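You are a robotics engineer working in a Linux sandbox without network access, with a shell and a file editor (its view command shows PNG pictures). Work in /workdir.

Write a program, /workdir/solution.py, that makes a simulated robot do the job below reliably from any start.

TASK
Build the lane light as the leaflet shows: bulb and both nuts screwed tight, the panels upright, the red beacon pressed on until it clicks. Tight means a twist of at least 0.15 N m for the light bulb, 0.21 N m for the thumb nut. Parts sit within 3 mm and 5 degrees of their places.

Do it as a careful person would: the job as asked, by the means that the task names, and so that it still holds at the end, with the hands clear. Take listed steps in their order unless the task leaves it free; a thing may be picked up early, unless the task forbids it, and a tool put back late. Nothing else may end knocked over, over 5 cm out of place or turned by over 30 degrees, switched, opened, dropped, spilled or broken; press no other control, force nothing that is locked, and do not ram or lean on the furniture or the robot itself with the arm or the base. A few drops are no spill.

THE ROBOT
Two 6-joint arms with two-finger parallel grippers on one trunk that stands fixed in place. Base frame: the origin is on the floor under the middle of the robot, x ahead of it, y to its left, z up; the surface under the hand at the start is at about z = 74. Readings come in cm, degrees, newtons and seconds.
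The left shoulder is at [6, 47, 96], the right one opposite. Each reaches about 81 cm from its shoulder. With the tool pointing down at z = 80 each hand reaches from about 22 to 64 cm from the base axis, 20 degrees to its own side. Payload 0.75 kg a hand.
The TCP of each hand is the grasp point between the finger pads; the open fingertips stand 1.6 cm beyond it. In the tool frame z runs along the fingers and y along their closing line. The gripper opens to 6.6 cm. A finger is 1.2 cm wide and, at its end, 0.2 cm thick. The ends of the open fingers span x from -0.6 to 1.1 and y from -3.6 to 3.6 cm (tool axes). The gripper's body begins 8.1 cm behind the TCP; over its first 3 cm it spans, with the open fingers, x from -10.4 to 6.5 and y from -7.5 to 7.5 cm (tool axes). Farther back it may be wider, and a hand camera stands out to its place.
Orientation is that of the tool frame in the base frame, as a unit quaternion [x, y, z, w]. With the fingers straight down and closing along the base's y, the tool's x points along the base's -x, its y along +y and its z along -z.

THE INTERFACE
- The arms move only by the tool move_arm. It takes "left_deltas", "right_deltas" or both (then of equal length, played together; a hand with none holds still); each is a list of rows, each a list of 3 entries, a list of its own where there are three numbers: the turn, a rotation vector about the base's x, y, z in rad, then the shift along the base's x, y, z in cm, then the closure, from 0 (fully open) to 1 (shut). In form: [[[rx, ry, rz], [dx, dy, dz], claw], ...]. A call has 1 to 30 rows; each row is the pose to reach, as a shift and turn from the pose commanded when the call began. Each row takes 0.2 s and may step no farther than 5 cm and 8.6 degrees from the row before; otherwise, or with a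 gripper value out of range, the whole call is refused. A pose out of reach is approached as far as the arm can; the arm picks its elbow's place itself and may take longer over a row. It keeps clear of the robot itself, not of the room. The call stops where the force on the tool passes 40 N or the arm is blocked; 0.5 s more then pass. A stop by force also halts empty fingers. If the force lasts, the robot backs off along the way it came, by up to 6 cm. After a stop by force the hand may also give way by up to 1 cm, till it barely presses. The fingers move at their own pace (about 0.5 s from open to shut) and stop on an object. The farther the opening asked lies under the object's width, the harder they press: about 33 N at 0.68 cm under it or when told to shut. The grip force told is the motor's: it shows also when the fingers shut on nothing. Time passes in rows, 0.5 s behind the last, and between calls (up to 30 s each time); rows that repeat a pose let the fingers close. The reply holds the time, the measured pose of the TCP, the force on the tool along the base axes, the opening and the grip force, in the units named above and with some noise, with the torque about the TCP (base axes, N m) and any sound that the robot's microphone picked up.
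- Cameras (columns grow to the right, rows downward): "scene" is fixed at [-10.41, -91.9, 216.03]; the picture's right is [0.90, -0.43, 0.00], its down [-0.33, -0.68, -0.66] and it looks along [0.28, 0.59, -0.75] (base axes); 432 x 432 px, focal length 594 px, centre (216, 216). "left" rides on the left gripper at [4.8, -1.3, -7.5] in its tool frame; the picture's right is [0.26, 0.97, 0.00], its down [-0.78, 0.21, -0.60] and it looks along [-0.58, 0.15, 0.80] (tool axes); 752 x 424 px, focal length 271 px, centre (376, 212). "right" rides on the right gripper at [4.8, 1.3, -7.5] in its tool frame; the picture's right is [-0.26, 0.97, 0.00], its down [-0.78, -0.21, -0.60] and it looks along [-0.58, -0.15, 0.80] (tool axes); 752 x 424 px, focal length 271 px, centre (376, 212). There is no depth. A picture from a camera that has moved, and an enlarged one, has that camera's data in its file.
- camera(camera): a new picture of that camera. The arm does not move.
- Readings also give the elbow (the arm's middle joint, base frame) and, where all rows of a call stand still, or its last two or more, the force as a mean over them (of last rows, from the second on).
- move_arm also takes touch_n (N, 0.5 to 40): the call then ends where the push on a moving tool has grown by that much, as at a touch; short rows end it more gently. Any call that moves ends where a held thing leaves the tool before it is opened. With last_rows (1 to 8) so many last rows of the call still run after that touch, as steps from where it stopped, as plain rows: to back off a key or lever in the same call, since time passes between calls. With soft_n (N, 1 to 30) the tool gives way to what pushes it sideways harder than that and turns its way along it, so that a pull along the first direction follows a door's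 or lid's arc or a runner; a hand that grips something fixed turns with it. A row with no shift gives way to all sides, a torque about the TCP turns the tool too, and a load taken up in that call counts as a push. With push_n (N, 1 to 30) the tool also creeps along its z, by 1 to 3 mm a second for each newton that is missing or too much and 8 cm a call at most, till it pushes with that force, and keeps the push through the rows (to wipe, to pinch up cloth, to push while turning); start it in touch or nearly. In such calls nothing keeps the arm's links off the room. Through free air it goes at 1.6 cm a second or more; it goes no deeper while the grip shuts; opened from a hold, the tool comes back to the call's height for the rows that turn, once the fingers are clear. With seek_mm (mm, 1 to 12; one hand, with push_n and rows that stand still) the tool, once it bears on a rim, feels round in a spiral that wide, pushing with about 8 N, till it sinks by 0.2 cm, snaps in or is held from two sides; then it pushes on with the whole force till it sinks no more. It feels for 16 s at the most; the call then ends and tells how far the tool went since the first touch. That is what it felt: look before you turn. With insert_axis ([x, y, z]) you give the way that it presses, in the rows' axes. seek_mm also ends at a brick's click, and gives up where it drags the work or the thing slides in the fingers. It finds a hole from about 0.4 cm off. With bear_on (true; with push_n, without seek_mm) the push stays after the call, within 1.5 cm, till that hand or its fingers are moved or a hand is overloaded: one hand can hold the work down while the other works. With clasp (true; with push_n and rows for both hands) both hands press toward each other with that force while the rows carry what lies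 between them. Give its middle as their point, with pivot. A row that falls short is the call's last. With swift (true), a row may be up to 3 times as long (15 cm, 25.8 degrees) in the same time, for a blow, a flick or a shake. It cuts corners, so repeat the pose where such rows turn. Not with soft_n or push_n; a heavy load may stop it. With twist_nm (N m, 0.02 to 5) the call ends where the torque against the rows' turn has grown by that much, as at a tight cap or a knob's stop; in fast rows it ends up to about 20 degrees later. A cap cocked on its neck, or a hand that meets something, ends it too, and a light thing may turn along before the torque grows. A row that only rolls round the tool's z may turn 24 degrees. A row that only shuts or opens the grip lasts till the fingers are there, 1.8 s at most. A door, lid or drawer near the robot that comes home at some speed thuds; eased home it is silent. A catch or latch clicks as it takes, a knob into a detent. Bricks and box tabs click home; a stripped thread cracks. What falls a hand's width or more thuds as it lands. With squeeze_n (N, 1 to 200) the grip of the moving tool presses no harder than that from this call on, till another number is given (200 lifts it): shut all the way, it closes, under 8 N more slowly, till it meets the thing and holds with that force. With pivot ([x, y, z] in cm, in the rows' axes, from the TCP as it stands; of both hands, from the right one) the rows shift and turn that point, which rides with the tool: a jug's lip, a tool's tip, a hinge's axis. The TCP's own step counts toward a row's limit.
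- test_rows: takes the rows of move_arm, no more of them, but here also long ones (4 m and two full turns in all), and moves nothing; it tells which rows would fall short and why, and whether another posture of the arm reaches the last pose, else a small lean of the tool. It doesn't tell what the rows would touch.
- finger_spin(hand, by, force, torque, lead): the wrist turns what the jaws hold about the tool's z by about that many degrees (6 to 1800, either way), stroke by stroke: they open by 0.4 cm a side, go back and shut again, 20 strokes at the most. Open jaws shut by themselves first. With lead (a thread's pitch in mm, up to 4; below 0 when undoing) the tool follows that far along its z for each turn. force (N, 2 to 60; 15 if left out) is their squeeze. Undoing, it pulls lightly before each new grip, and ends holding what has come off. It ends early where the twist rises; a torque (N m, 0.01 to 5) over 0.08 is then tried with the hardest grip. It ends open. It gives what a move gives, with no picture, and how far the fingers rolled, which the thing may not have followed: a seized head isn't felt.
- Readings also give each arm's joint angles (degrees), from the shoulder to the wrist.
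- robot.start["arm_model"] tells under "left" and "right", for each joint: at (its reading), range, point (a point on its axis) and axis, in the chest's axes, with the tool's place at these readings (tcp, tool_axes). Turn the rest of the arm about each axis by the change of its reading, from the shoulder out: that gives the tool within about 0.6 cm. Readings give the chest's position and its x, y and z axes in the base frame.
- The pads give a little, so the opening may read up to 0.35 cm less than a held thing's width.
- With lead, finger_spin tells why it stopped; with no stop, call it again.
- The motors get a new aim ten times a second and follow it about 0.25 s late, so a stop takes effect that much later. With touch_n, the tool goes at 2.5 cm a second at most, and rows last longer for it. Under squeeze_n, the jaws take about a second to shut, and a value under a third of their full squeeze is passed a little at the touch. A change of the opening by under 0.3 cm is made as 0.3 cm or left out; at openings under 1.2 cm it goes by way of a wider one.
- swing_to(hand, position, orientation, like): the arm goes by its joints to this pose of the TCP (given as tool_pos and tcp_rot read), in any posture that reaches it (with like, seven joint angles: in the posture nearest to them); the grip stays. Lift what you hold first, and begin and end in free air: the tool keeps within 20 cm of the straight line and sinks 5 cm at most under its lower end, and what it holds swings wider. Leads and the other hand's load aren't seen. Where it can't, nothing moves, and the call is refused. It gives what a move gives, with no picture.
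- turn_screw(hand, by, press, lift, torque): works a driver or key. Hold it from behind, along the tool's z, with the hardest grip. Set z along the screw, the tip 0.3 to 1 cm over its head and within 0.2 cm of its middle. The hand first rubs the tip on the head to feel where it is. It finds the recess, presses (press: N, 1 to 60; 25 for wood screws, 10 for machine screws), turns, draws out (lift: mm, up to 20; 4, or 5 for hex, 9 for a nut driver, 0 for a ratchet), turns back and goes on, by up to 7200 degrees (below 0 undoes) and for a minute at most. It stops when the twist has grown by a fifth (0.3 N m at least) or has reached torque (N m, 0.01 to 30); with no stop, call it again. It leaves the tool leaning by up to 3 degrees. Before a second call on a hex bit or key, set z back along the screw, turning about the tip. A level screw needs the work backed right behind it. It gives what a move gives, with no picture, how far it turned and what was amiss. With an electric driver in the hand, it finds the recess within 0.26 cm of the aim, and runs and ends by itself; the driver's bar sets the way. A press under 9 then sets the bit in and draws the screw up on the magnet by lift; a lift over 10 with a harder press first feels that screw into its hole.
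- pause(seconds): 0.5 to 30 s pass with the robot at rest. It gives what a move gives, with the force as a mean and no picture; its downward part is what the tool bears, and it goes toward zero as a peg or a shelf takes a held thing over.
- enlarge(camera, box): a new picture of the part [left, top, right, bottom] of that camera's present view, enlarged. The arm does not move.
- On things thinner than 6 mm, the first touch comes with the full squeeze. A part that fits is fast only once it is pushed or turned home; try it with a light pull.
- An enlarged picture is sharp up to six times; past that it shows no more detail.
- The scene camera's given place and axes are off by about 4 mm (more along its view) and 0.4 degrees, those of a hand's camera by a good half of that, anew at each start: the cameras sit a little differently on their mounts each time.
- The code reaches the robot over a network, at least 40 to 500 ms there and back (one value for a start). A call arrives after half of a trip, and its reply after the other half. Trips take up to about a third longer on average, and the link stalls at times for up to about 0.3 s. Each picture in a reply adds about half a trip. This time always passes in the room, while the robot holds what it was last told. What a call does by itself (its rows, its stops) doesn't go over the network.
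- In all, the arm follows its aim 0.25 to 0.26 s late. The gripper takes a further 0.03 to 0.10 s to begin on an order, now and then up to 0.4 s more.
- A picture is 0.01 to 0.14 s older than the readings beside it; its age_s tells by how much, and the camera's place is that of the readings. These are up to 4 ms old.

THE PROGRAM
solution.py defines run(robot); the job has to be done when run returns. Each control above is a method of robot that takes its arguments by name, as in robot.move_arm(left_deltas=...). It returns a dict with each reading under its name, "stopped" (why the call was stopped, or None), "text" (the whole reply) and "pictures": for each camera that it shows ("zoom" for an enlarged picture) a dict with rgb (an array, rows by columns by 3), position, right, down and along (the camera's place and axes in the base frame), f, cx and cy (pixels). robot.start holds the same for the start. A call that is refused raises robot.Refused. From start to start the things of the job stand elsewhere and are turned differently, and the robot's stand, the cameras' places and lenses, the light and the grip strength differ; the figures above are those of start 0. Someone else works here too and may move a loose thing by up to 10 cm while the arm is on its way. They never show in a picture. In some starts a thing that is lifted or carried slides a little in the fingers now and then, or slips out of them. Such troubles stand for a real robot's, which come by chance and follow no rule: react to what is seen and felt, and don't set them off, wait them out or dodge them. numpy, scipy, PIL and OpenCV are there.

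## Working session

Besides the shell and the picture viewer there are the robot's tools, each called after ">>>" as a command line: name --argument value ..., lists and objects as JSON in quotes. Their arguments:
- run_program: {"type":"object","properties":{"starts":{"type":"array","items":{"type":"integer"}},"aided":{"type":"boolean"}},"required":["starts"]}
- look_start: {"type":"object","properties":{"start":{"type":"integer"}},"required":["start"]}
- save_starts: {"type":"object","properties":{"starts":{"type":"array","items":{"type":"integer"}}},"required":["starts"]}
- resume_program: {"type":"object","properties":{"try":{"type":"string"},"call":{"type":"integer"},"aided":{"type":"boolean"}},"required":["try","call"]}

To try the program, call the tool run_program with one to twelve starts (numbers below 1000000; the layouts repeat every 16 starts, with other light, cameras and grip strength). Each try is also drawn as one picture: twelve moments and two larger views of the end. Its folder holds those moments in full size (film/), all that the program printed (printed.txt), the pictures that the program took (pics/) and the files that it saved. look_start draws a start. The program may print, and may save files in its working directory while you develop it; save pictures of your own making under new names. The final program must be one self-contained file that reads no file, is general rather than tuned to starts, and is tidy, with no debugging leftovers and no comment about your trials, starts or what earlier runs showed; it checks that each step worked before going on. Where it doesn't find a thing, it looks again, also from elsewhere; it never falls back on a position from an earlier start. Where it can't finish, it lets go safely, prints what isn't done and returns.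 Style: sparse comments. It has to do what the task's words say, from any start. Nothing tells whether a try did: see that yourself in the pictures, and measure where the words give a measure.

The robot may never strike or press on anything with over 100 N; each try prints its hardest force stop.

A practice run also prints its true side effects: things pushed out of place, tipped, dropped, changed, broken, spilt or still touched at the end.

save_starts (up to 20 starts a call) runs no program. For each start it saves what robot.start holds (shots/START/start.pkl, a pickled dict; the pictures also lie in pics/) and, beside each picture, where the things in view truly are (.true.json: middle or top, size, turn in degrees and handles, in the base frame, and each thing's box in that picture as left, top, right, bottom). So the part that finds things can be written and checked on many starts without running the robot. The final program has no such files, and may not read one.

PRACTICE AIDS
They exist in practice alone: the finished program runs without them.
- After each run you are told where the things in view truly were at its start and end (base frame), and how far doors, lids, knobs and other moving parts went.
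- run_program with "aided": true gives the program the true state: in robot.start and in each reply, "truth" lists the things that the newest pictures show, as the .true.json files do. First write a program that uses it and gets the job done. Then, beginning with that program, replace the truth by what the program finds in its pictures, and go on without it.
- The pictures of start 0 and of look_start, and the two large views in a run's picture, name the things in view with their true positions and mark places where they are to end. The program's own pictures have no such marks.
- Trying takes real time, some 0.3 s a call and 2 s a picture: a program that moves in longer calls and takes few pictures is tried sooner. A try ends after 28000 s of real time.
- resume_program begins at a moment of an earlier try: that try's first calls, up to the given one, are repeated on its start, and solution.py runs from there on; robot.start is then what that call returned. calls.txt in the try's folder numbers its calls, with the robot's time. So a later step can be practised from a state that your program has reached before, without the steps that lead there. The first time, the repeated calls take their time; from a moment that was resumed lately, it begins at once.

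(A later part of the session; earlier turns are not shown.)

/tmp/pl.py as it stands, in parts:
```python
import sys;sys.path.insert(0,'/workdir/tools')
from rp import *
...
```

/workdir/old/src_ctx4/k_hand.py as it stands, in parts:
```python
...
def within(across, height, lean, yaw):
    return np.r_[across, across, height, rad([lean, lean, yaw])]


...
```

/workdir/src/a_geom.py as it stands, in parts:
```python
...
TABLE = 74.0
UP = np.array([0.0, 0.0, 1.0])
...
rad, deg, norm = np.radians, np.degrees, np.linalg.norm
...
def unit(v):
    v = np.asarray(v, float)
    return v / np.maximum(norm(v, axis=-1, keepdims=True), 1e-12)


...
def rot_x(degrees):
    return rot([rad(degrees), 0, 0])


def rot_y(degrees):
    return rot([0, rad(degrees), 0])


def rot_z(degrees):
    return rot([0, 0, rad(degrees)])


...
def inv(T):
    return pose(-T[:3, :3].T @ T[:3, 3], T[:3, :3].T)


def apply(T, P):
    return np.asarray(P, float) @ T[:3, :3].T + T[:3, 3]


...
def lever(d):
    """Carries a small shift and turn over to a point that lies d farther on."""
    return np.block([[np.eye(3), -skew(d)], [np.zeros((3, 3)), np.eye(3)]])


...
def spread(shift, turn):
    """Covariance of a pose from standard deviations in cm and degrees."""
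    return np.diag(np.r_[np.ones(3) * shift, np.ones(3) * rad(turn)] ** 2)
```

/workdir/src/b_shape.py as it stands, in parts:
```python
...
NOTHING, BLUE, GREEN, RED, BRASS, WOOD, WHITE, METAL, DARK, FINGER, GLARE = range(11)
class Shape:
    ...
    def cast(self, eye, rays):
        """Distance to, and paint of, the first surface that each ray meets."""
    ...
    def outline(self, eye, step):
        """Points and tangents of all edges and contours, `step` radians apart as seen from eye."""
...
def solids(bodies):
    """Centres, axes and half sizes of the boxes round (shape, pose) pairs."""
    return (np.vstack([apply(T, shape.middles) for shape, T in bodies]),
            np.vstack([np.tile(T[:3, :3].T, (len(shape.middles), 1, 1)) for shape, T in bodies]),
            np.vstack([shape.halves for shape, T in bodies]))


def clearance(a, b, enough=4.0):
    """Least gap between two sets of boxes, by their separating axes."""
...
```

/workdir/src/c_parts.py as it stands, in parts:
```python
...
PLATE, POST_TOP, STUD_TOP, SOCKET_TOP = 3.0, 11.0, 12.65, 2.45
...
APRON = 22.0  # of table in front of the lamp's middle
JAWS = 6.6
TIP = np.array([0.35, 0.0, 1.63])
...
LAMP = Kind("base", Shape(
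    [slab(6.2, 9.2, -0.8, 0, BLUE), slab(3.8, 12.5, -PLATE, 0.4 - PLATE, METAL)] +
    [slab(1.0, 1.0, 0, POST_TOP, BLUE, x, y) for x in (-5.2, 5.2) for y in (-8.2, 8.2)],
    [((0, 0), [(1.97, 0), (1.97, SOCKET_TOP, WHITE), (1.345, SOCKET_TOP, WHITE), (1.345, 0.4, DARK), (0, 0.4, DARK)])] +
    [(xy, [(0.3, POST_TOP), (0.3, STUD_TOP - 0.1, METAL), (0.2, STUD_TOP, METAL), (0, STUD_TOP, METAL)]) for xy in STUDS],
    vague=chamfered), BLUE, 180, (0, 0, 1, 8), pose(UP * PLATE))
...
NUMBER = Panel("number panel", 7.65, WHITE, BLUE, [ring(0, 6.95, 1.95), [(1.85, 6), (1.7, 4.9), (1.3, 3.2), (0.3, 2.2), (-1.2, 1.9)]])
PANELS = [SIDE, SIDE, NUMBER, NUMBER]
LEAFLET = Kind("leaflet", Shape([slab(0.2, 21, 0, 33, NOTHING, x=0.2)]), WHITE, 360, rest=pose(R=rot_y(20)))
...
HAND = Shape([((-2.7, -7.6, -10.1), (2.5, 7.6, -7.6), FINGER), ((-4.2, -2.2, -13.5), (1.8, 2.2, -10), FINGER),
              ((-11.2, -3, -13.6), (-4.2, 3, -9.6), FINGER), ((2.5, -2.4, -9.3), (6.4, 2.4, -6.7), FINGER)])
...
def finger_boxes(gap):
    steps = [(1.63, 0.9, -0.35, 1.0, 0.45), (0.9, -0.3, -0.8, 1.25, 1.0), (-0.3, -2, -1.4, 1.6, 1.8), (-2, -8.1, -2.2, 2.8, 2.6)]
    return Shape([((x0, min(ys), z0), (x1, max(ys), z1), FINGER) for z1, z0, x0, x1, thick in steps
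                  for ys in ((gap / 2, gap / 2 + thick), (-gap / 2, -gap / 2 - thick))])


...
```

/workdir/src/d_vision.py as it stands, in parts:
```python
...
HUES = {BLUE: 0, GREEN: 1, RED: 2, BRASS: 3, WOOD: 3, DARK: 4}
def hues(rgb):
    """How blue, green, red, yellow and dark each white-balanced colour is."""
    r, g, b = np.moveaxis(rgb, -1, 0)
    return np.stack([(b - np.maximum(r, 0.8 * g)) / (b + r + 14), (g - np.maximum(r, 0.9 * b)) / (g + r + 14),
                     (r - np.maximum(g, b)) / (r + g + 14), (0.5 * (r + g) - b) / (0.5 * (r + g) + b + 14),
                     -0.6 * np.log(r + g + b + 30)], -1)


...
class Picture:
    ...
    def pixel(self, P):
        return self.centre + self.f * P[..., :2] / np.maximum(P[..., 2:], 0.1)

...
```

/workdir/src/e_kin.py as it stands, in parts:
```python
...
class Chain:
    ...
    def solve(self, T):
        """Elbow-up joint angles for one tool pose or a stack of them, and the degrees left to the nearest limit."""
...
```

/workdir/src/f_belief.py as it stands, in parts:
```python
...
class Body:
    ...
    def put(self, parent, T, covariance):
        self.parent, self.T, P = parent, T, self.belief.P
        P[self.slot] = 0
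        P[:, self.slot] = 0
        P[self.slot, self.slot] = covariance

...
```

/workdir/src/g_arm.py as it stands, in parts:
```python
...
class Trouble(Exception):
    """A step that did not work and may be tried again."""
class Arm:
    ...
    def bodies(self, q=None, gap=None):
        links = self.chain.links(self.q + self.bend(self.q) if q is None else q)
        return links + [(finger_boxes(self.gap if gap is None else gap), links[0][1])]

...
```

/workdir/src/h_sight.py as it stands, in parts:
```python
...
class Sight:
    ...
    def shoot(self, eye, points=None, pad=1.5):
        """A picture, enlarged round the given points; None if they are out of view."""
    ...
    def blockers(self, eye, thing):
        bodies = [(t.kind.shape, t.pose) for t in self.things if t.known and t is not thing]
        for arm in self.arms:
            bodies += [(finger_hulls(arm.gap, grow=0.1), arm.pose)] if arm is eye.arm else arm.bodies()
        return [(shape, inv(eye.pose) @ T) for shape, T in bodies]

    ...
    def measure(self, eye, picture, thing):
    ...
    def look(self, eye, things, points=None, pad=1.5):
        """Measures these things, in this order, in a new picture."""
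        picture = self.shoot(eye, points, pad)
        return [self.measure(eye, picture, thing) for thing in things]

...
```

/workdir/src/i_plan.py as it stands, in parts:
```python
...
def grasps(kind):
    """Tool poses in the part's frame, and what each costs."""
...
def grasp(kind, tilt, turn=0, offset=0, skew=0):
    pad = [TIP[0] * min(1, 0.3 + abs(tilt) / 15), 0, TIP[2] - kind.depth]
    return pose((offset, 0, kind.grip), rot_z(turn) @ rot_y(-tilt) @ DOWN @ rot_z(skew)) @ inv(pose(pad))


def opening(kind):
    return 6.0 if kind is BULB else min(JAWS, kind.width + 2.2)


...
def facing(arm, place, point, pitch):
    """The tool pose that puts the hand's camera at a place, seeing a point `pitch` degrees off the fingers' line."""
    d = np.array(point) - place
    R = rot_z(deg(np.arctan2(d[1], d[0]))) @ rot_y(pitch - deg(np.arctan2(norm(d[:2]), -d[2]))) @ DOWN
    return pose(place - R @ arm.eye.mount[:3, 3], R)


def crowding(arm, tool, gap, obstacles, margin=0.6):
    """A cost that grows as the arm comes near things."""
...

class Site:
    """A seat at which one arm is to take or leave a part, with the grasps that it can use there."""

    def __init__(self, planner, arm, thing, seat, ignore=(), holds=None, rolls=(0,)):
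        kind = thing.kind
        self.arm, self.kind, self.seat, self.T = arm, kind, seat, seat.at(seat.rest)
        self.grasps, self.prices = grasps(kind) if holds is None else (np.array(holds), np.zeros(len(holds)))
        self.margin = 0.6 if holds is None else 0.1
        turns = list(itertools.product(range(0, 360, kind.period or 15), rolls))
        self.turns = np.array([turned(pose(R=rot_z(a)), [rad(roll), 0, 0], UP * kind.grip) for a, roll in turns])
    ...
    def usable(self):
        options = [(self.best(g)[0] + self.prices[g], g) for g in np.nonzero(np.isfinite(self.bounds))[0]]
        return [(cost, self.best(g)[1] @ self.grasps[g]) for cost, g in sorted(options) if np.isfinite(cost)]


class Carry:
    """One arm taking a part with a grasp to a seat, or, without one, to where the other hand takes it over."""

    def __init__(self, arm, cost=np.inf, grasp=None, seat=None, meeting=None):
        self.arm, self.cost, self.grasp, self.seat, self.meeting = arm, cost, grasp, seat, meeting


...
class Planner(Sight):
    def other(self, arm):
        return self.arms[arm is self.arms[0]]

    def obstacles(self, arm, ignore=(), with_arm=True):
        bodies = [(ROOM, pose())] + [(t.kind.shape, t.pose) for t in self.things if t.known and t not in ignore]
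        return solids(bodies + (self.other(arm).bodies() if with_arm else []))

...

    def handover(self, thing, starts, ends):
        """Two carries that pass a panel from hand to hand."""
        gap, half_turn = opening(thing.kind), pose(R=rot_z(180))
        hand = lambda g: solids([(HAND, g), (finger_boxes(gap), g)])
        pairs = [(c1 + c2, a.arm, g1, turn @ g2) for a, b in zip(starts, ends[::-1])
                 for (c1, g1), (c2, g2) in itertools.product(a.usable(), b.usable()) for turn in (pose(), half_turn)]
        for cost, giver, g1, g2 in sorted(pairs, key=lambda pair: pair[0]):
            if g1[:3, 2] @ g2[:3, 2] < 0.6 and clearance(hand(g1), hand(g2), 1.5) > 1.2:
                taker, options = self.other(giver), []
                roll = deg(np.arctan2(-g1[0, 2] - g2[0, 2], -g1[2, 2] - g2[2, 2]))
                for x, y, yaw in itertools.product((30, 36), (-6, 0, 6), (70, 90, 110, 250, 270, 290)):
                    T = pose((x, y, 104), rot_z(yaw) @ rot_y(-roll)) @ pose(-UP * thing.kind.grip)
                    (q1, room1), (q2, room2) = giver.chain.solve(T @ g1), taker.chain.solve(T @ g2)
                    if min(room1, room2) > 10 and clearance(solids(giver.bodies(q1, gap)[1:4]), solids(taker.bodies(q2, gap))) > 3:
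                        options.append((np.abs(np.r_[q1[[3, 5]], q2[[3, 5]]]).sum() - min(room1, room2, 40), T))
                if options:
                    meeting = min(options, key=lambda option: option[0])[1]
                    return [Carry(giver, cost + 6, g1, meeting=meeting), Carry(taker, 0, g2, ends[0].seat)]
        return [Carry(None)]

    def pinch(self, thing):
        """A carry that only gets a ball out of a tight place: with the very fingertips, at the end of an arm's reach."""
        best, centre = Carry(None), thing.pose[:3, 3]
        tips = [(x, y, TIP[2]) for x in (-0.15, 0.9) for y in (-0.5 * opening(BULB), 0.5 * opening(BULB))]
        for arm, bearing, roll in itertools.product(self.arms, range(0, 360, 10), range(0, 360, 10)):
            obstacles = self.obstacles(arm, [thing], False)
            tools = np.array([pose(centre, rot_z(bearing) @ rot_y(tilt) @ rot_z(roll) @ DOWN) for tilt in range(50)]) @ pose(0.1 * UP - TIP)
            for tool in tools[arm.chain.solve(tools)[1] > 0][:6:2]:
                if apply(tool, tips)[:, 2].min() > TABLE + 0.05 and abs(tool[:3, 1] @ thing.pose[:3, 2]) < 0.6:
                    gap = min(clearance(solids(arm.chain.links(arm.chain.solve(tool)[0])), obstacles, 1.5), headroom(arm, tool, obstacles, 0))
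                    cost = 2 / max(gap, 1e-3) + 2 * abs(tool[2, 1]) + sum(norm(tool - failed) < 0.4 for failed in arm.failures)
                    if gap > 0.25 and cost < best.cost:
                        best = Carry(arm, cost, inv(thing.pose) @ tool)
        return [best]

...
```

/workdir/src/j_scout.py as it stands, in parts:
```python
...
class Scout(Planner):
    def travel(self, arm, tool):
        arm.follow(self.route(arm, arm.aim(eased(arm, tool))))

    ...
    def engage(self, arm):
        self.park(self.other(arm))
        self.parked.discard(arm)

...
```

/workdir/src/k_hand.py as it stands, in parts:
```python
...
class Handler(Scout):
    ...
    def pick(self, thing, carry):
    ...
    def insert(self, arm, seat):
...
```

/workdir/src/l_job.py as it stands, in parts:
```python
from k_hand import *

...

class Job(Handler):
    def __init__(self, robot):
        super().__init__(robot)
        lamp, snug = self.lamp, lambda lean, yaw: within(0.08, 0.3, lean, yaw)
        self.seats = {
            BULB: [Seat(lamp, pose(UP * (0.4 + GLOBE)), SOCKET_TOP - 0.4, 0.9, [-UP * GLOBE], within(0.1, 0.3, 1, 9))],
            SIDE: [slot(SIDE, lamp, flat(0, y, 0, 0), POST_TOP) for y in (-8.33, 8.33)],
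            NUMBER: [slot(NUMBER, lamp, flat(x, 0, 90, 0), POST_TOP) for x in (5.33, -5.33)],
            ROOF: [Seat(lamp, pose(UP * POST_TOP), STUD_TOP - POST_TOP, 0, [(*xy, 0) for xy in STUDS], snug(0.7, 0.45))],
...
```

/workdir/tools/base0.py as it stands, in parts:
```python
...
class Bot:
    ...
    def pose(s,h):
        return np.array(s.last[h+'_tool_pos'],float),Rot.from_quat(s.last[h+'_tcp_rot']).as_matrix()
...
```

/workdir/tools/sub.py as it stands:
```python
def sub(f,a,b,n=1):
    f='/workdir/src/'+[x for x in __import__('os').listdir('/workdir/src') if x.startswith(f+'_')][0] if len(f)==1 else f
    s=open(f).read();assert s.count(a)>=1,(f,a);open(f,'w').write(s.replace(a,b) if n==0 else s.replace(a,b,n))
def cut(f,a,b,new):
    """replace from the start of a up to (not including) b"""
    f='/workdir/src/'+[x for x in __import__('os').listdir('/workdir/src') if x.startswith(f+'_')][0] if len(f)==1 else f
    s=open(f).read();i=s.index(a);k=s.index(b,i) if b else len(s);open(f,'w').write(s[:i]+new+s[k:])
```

View /tmp/m.png

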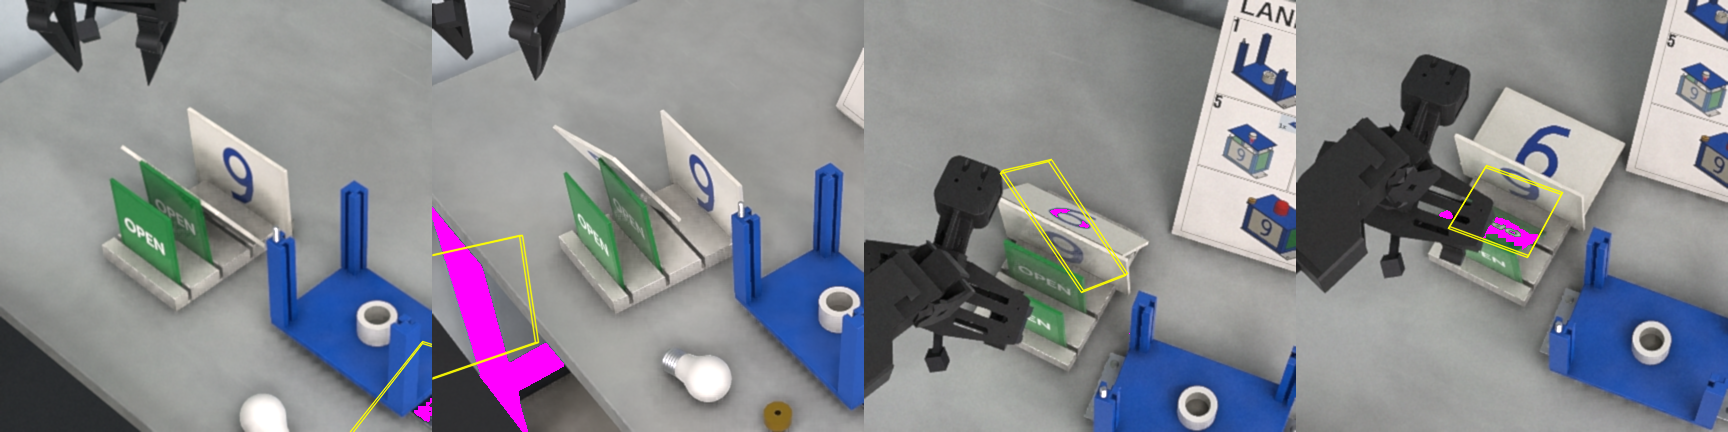

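```bash
cd /workdir && git mv 2>/dev/null; mv src/l_job.py src/m_job.py && sed -i 's/^from k_hand import/from l_rescue import/; s/class Job(Handler)/class Job(Rescuer)/' src/m_job.py && cat > src/l_rescue.py <<'E'
from k_hand import *


# ---------------------------------------------------------------- fallen parts

class View:
    """Where a picture shows a panel's colour that the known things do not account for."""

    def __init__(self, picture, camera, kind, others, table_edge):
        self.picture, self.camera, self.kind = picture, camera, kind
        size = picture.size // 4
        rays = picture.ray(4 * np.stack(np.meshgrid(*map(np.arange, size)), -1).reshape(-1, 2) + 2)
        depth, paint, owner = cast(others, rays)
        ahead, _, rise = camera[:3, :3] @ rays.T
        expected = (paint == kind.tint) | (camera[0, 3] + ahead * (TABLE - camera[2, 3]) / np.minimum(rise, -0.01) < table_edge)
        for n, (shape, T) in enumerate(others):
            if shape is NUMBER.shape is kind.shape:
                ink = apply(T, kind.face[kind.inked] * self.mirror(T))
                expected[owner == n] = norm((rays * depth[:, None])[owner == n, None] - ink, axis=2).min(1) < 1.2
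            elif shape in (LEAFLET.shape, LAMP.shape) and kind.tint == BLUE:
                expected[owner == n] = True
        full = lambda a: cv2.resize(a.reshape(size[::-1]).astype(np.float32), picture.size.tolist(), interpolation=cv2.INTER_NEAREST)
        self.depth, self.expected = full(depth), cv2.dilate(full(expected), np.ones((5, 5)))
        self.tone = np.clip((hues(picture.rgb)[..., HUES[kind.tint]] - 0.04) / 0.2, 0, 1)
        self.new = (self.tone > 0.6) & (self.expected == 0)
        self.gap = cv2.distanceTransform(np.uint8(~self.new), cv2.DIST_L2, 3)

    @staticmethod
    def mirror(T):
        """Takes the print over to the face that the camera sees."""
        return np.where([True, True, False], np.sign((T[..., :3, 1] * T[..., :3, 3]).sum(-1))[..., None, None], 1)

    def score(self, poses, slack):
        """How much better the picture is explained with the panel at each pose, give or take `slack` cm."""
        kind, T = self.kind, inv(self.camera) @ poses
        P = (kind.face * self.mirror(T)) @ T[:, :3, :3].transpose(0, 2, 1) + T[:, None, :3, 3]
        uv, far = self.picture.pixel(P), norm(P, axis=2)
        at = tuple(np.clip(uv, 0, self.picture.size - 1).astype(int).transpose(2, 0, 1)[::-1])
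        seen, tone = self.picture.within(uv) & (far < self.depth[at] + 0.3), self.tone[at]
        near = np.maximum(tone, 1 - self.gap[at] * far / (self.picture.f * slack))
        gain = np.where(kind.inked != (kind.tint == kind.paint), np.where(self.expected[at], 0.6 * tone - 0.5, 2 * near - 1),
                        np.where(kind.inked, 0.3 - 0.5 * tone, -3 * tone) / (1 + 3 * slack))
        return (gain * seen).mean(1) * np.clip(np.abs((unit(P.mean(1)) * T[:, :3, 1]).sum(1)) - 0.1, 0, 0.6)


def hunt(views, last):
    """The pose of a panel that explains these views best."""
    rng, shape, n = np.random.default_rng(len(views)), views[0].kind.shape, 1500
    poses = [[last @ pose(shape.middle)]]
    for view in (view for view in views if view.new.any()):
        rays = view.picture.ray(rng.choice(np.argwhere(view.new)[:, ::-1], n)) @ view.camera[:3, :3].T
        T, angles = np.tile(pose(), (n, 1, 1)), rng.normal(0, [0.2, 1, 0.2], (n, 3)) * rng.choice([1, 9], (n, 1))
        T[:, :3, 3] = view.camera[:3, 3] + rays * ((TABLE + rng.uniform(0, 9, n) - view.camera[2, 3]) / rays[:, 2])[:, None]
        T[:, :3, :3] = last[:3, :3] @ Rotation.from_euler("ZXY", angles).as_matrix()
        poses.append(T)

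    def score(middles, slack):
        poses = middles.reshape(-1, 4, 4) @ pose(-shape.middle)
        lowest = (poses[:, 2, :3] @ shape.corners.T + poses[:, 2, 3:]).min(1) - TABLE
        likely = 0.015 * poses[:, 2, 2] - 0.1 * np.maximum(-0.2 - lowest, 0) - 0.05 * np.clip(lowest - PLATE, 0, 3)
        return (sum(view.score(poses, slack) for view in views) + likely).reshape(middles.shape[:-2])

    poses = np.vstack(poses)
    poses = poses[np.argsort(-score(poses, 2.5))]
    for slack in np.geomspace(2.5, 0.1, 40):
        brood = np.repeat(poses[:int(10 + 40 * slack), None], 12, axis=1)
        steps = rng.normal(0, 0.35 * slack + 0.04, (len(brood), 12, 6)) * np.linspace(0, 1, 12)[:, None]
        turns = Rotation.from_rotvec(0.3 * steps[..., 3:].reshape(-1, 3)).as_matrix().reshape(-1, 12, 3, 3)
        brood[..., :3, 3] += steps[..., :3]
        brood[..., :3, :3] = turns @ brood[..., :3, :3]
        brood[:, -1] = brood[:, 0] @ pose(R=rot_y(90 * rng.integers(1, 4)))
        scores = score(brood, slack)
        poses = brood[np.arange(len(brood)), scores.argmax(1)][np.argsort(-scores.max(1))]
    return poses[0] @ pose(-shape.middle)


@functools.lru_cache(None)
def any_grasps(kind):
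    """Tool poses in the part's frame from all sides: with open fingers, with the part gripped straight, and what each costs."""
    if kind not in PANELS:
        options = list(itertools.product(range(-180, 180, 5), range(0, 360, 15), (0, 0.35)))
        holds = np.array([grasp(kind, tilt, turn) @ pose(-UP * short) for tilt, turn, short in options])
        return holds, holds, np.array([3 * (abs(tilt) > kind.steepest + 4) + 2 * short for tilt, _, short in options])
    options, half = [], kind.shape.halves[0, [0, 2]]
    for edge, offset, tilt, turn, roll in itertools.product(range(4), np.linspace(-1, 1, 7), range(-60, 61, 15), (0, 180), range(-48, 49, 12)):
        at = pose(kind.shape.middle, rot_y(90 * edge)) @ pose((offset * (half[edge % 2] - 1.1), 0, half[1 - edge % 2] - 1.3))
        hold = pose(-UP * kind.grip) @ grasp(kind, tilt, turn) @ pose(-UP * abs(roll) / 80)
        options.append((at @ pose(R=rot_x(roll)) @ hold, at @ hold, 3 * (edge > 0) + (roll / 28) ** 2 + (tilt / 60) ** 2 + offset ** 2 / 2))
    return tuple(np.array(column) for column in zip(*options))


class Rescuer(Handler):
    def vantage(self, point, normal, views):
        """An arm and a tool pose that show a face at this point from a new side."""
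        options = []
        for arm, bearing, rise, far in itertools.product(self.arms, range(0, 360, 20), (40, 52, 64, 76, 88), (28, 35)):
            ray = rot_z(bearing) @ rot_y(-rise)[:, 0]
            tool = facing(arm, point + far * ray, point, 19)
            novelty = min(norm(ray - unit(view.camera[:3, 3] - point)) for view in views)
            options.append((2 * min(novelty, 0.6) + 0.6 * abs(ray @ normal) + 0.7 * ray[2] + far / 100, arm, tool))
        for _, arm, tool in sorted(options, key=lambda option: -option[0]):
            q, room = arm.chain.solve(tool)
            if room > 8 and tool[0, 3] > 16 and clearance(solids(arm.bodies(q, JAWS)), self.obstacles(arm, (), False)) > 3.5:
                return arm, tool
        raise Trouble("no hand can look there")

    def trace(self, thing):
        """Finds a panel that may lie or lean in any way, looking from one side after another."""
        kind, T, views = thing.kind, thing.pose, [None]
        point = last = np.r_[apply(T, kind.shape.middle)[:2], TABLE + 4]

        def view(eye, *box):
            picture = self.shoot(eye, *box) or self.shoot(eye)
            self.measure(eye, picture, self.lamp)
            return View(picture, eye.pose, kind, self.blockers(eye, thing), self.lamp.pose[0, 3] - APRON)

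        for turn in range(7):
            views[0] = view(self.scene, point[None], 28 + 30 * (turn % 2))
            arm, tool = self.vantage(point, T[:3, 1], views)
            self.engage(arm)
            arm.claw = 0.0
            self.travel(arm, tool)
            views.append(view(arm.eye))
            before, T = T, hunt(views, T)
            about_middle = lever(-T[:3, :3] @ kind.shape.middle)
            thing.put(None, T, about_middle @ spread(0.4, 5) @ about_middle.T)
            fits = [self.look(eye, [thing], self.outline(thing), 2)[0] for eye in (arm.eye, self.scene)]
            seen = sum(found.count - 0.7 * found.shown for found in fits) > 5
            if seen and fits[0].good and norm(apply(T, kind.shape.corners) - apply(before, kind.shape.corners), axis=1).max() < 4:
                thing.known = True
                return
            T, point = thing.pose, apply(T, kind.shape.middle) if seen or turn % 2 else last
        raise Trouble(f"did not find the {kind.name}")

    def salvage(self, thing, seat, T):
        """The best way to get hold of a part at T from whichever side it offers."""
        best, (holds, gripped, prices) = Carry(None), any_grasps(thing.kind)
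        tools = T @ holds
        tips = np.array([(x, y * (0.5 * opening(thing.kind) + 0.3), TIP[2], 1) for x in (-0.15, 0.9) for y in (-1, 1)])
        body = (tools[:, 2, :3] @ HAND.middles.T - np.abs(tools[:, 2, :3]) @ HAND.halves.T).min(1) + tools[:, 2, 3]
        above = np.nonzero(((tools[:, 2] @ tips.T).min(1) > TABLE + 0.2) & (body > TABLE + 0.5))[0]
        for arm in self.arms if len(above) else ():
            site = Site(self, arm, thing, seat, holds=gripped[above])
            room = np.min([arm.chain.solve(way)[1] for way in (tools[above], tools[above] @ pose(-4 * UP), pose(5 * UP) @ tools[above])], axis=0)
            costs = prices[above] + np.where(room > 2, 4 / np.maximum(room, 1), np.inf) + np.minimum(site.bounds, 4)
            costs += sum(3 * (norm(tools[above] - failed, axis=(1, 2)) < 1.5) for failed in arm.failures)
            for cost, g in sorted(zip(costs, above)):
                if cost + 0.6 >= best.cost:
                    break
                for back in 0, 2, 4:
                    if cost < best.cost:
                        cost += crowding(arm, tools[g] @ pose(-back * UP), opening(thing.kind), site.obstacles, 0.45) / (1 + back)
                if cost < best.cost:
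                    best = Carry(arm, cost, holds[g], head_on=True)
        return best

    def pass_over(self, thing, chain):
        """Brings a held part to the other hand, which takes it."""
        self.travel(chain[0].arm, chain[0].meeting @ chain[0].grasp)
        self.pick(thing, chain[1])

    def regrip(self, giver, seat):
        """Passes a badly held part to the other hand, so that this can fit it, lay it down or pass it back."""
        thing, taker = giver.held, self.other(giver)
        kind, held, (holds, gripped, prices) = thing.kind, inv(thing.T), any_grasps(thing.kind)
        straight = (holds == gripped).all((1, 2))
        site = Site(self, taker, thing, seat, holds=holds[straight])
        wanted = [turn @ hold for _, hold in Site(self, giver, thing, seat).usable()[:15] for turn in site.turns[:2]]
        for g in np.argsort(prices[straight] + np.minimum(site.bounds, 7)):
            hold = site.grasps[g]
            if apart(kind, held, hold) and (kind not in PANELS or site.best(g)[1] is not None and prices[straight][g] < 3
                                            or any(apart(kind, hold, later) for later in wanted)):
                meeting = self.meeting(giver, held, hold)
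                if meeting is not None:
                    self.engage(giver)
                    return self.pass_over(thing, [Carry(giver, 0, held, meeting=meeting), Carry(taker, 0, hold, head_on=True)])
        raise Trouble(f"the other hand cannot take the {kind.name}")
E
python3 - <<'E'
import sys;sys.path.insert(0,'/workdir/tools')
from sub import *
# ---- planner
sub('i','''    def __init__(self, arm, cost=np.inf, grasp=None, seat=None, meeting=None):
        self.arm, self.cost, self.grasp, self.seat, self.meeting = arm, cost, grasp, seat, meeting
''','''    def __init__(self, arm, cost=np.inf, grasp=None, seat=None, meeting=None, head_on=False):
        self.arm, self.cost, self.grasp, self.seat, self.meeting, self.head_on = arm, cost, grasp, seat, meeting, head_on
''')
sub('i','''class Site:
''','''def apart(kind, first, second):
    """Whether both hands can hold a part at once with these grasps."""
    gap = lambda shapes: clearance(*(solids([(shape, g) for shape in shapes]) for g in (first, second)), 1.5)
    return first[:3, 2] @ second[:3, 2] < 0.6 and gap([HAND]) > 1.2 and all(
        gap([HAND, finger_boxes(width)]) > (1.2 if kind in PANELS else 0.3) for width in (kind.width, opening(kind)))


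class Site:
''')
cut('i','    def handover(self','    def pinch(self','''    def meeting(self, giver, first, second):
        """A pose of a part in the air at which the two hands can hold it with these grasps."""
        taker, middle = self.other(giver), (first + second)[:3, 3] / 2
        R = Rotation.align_vectors([[0, giver.side, 0]], [unit((second - first)[:3, 2])])[0].as_matrix()
        poses = np.array([pose((x, y, 104), rot_z(yaw) @ rot_y(roll) @ R) @ pose(-middle) for x, y, yaw, roll in
                          itertools.product((30, 36, 42), (-6, 0, 6), (-20, 0, 20), range(0, 360, 10))])
        (q1, room1), (q2, room2), (_, room3) = giver.chain.solve(poses @ first), *(taker.chain.solve(poses @ second @ pose(-UP * b)) for b in (0, 6))
        room = np.min([room1, room2, room3], axis=0)
        costs = np.abs(np.c_[q1[:, [3, 5]], q2[:, [3, 5]]]).sum(1) - np.minimum(room, 40) + 300 * (poses @ (first + second))[:, 2, 2]
        for n in np.argsort(costs):
            if room[n] > 10 and clearance(solids(giver.bodies(q1[n])[1:4]), solids(taker.bodies(q2[n]))) > 3 and all(
                    clearance(solids(arm.bodies(q[n])), self.obstacles(arm, [giver.held], False)) > 3 for arm, q in ((giver, q1), (taker, q2))):
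                return poses[n]

    def handover(self, thing, starts, ends):
        """Two carries that pass a panel from hand to hand."""
        pairs = [(c1 + c2, a.arm, g1, turn @ g2) for a, b in zip(starts, ends[::-1])
                 for (c1, g1), (c2, g2) in itertools.product(a.usable(), b.usable()) for turn in b.turns]
        for cost, giver, g1, g2 in sorted(pairs, key=lambda pair: pair[0]):
            meeting = self.meeting(giver, g1, g2) if apart(thing.kind, g1, g2) else None
            if meeting is not None:
                return [Carry(giver, cost + 6, g1, meeting=meeting), Carry(self.other(giver), 0, g2, ends[0].seat, head_on=True)]
        return [Carry(None)]

''')
E
cat tools/pl.py tools/pl2.py
```

```text
import sys;sys.path.insert(0,'/workdir/tools')
from rp import *
C={0:(46,19),1:(51,14),2:(51,9),3:(46,-6),4:(46,9),5:(51,14),6:(51,14),7:(41,24),8:(41,9),9:(51,14),10:(46,14),11:(51,-1),12:(46,14),13:(41,4),14:(46,14),15:(51,19)}
LF={0:(24.5,0,0),1:(21.8,9,-5.5),2:(18.2,-11,6),3:(23.6,10,2),4:(22.4,-10,-6),5:(25.4,7,-2),6:(24.2,-10,5),7:(20,9,5),8:(23,-2,0),9:(19.4,-3,12),10:(20.6,-11,2),11:(20.6,2,-12),12:(18.8,-11,-10),13:(21.8,13,-6),14:(24.2,-10,3.5),15:(23.6,0,3.5)}
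class Fake:
    def __init__(s,n): s.start=pickle.load(open(f'/workdir/shots/{n}/start.pkl','rb'))
def truth(n):
    out={}
    for f in glob.glob(f'/workdir/shots/{n}/pics/*.true.json'):
        for t in json.load(open(f))['things']: out[(t['name'],tuple(t['centre']))]=t
    return list(out.values())
def world(n):
    j=Job(Fake(n));j.lamp.lay(LAMP.resting(*C[n],0));nuts=list(j.nuts)
    for t in truth(n)+{1:[dict(name='panel rack',centre=(57.9,39.1,0),yaw=-75)],15:[dict(name='panel rack',centre=(50.1,42.2,0),yaw=-61)]}.get(n,[]):
        x,y,_=t['centre'];nm=t['name']
        if nm=='lamp roof': j.roof.lay(ROOF.resting(x,y,t['yaw']-90))
        if nm=='light bulb': j.bulb.lay(BULB.resting(x,y,(n*67)%360))
        if nm=='thumb nut': nuts.pop().lay(NUT.resting(x,y,0))
        if nm=='red beacon': j.beacon.lay(BEACON.resting(x,y,0))
        if nm=='bulb holder': j.holder.lay(HOLDER.resting(x,y,t['yaw']))
        if nm=='panel rack':
            j.rack.lay(RACK.resting(x,y,t['yaw']))
            for part,yy in zip(j.panels,SLOTS): part.put(j.rack,yy,np.zeros((6,6)));part.known=True
    d=LF.get(n,(22,0,0));j.leaflet.lay(LEAFLET.resting(C[n][0]+d[0],C[n][1]+d[1],d[2]))
    places=np.array([t.pose[:2,3] for t in j.things[:8] if t.known]);j.bench=np.array([C[n][0]-APRON+2,places[:,1].min()-1]),places.max(0)+[2,0]
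    return j
def show(c):
    return ' + '.join('NONE' if k.arm is None else f"{k.arm.name[0]}{deg(np.arccos(-k.grasp[2,2])):.0f}({k.cost:.1f})"+(f">{k.seat.at()[:2,3].round()}" if k is not c[-1] and k.seat else '') for k in c)
if __name__=='__main__':
  for n in map(int,sys.argv[1:]):
    j=world(n);L=j.lamp;out=[]
    jobs=[(j.bulb,Seat(L,pose(UP*5.95),2.05,.9)),
      (j.panels[0],Seat(L,pose((0,-8.33,0)),11)),(j.panels[1],Seat(L,pose((0,8.33,0)),11)),
      (j.panels[2],Seat(L,flat(5.33,0,90,0),11)),(j.panels[3],Seat(L,flat(-5.33,0,90,0),11)),
      (j.roof,Seat(L,pose((0,0,POST_TOP)),1.65)),*[(k,Seat(L,pose((*xy,ROOF_TOP)),1.05,.6)) for k,xy in zip(j.nuts,STUDS)],(j.beacon,Seat(L,pose((0,0,ROOF_TOP)),1.8))]
    for t,seat in jobs:
        if not t.known: continue
        t0=time.time();c,b=j.plan(t,seat);dt=time.time()-t0;out.append(f"{t.kind.name[:4]} {show(c)}"+(f" BLOCK{len(b)}" if b else '')+(f' {dt:.0f}s' if dt>3 else ''))
        t.put(L,seat.home,np.zeros((6,6)))
    print(n,' | '.join(out),flush=True)
# offline dry run of the whole job's planning (choose + chains), with routes
import sys;sys.path.insert(0,'/workdir/tools')
from pl import *
YAW={1:18,15:206}
def dry(n,jit=0):
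    j=world(n);L=j.lamp;out=[];rng=np.random.default_rng(jit)
    if n in YAW:
        j.bulb.lay(BULB.resting(*{1:(63.4,21.2),15:(63.7,9.7)}[n],YAW[n]))
    for t in j.things[:8]:
        if jit: t.T=shifted(t.T,np.r_[rng.normal(0,.4,2),0])
    j.refresh=lambda:0
    for kind in (BULB,*PANELS,ROOF,NUT,NUT,BEACON):
        if not all(t.known for t in j.things if t.kind is kind): continue
        t0=time.time();t,seat=j.choose(kind);c,b=j.plan(t,seat);s=''
        for _ in range(6):
            if not b and c[-1].seat not in (None,seat) and c[-1].seat.target is None:
                s+=f'{show(c)}>>{c[0].seat.at()[:2,3]} ';t.lay(c[0].seat.at());c,b=j.plan(t,seat)
            if b:
                cb=min((j.plan(b[0],x,[(t.kind.shape,c[0].seat.at())])[0] for x in j.seats[b[0].kind]),key=price);s+=f'[{b[0].kind.name[:4]} {show(cb)}] '
                if np.isinf(price(cb)): break
                b[0].lay(cb[0].seat.at());c,b=j.plan(t,seat)
        dt=time.time()-t0
        out.append(f"{kind.name[:4]}{'*' if kind in PANELS and seat.rest else ''} {s}{show(c)}"+(f' {dt:.0f}s' if dt>8 else ''))
        t.put(L,seat.home,np.zeros((6,6)));t.fitted=True
    return f"{n} "+' | '.join(out)
if __name__=='__main__':
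    from multiprocessing import Pool
    for s in Pool(2).starmap(dry,[(int(a),int(os.environ.get('J',0))) for a in sys.argv[1:]],1): print(s)
```

```bash
cd /workdir && ls -la && wc -l src/*.py
```

```text
total 156
drwxr-xr-x 10 agent agent   4096 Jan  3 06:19 .
drwxr-xr-x 22 root  root    4096 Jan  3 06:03 ..
drwxr-xr-x  2 agent agent   4096 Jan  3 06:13 __pycache__
drwxr-xr-x  8 agent agent   4096 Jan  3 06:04 old
drwxr-xr-x  2 agent agent   4096 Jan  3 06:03 pics
drwxr-xr-x 93 agent agent   4096 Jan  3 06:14 runs
drwxr-xr-x 18 agent agent   4096 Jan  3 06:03 shots
-rw-r--r--  1 agent agent 108282 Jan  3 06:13 solution.py
drwxr-xr-x  2 agent agent   4096 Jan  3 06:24 src
drwxr-xr-x  3 agent agent   4096 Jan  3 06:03 start0
drwxr-xr-x  2 agent agent   4096 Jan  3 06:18 tools
   112 src/a_geom.py
   145 src/b_shape.py
   151 src/c_parts.py
   217 src/d_vision.py
    76 src/e_kin.py
   101 src/f_belief.py
   173 src/g_arm.py
   172 src/h_sight.py
   296 src/i_plan.py
    91 src/j_scout.py
   277 src/k_hand.py
   177 src/l_rescue.py
   179 src/m_job.py
  2167 total
```

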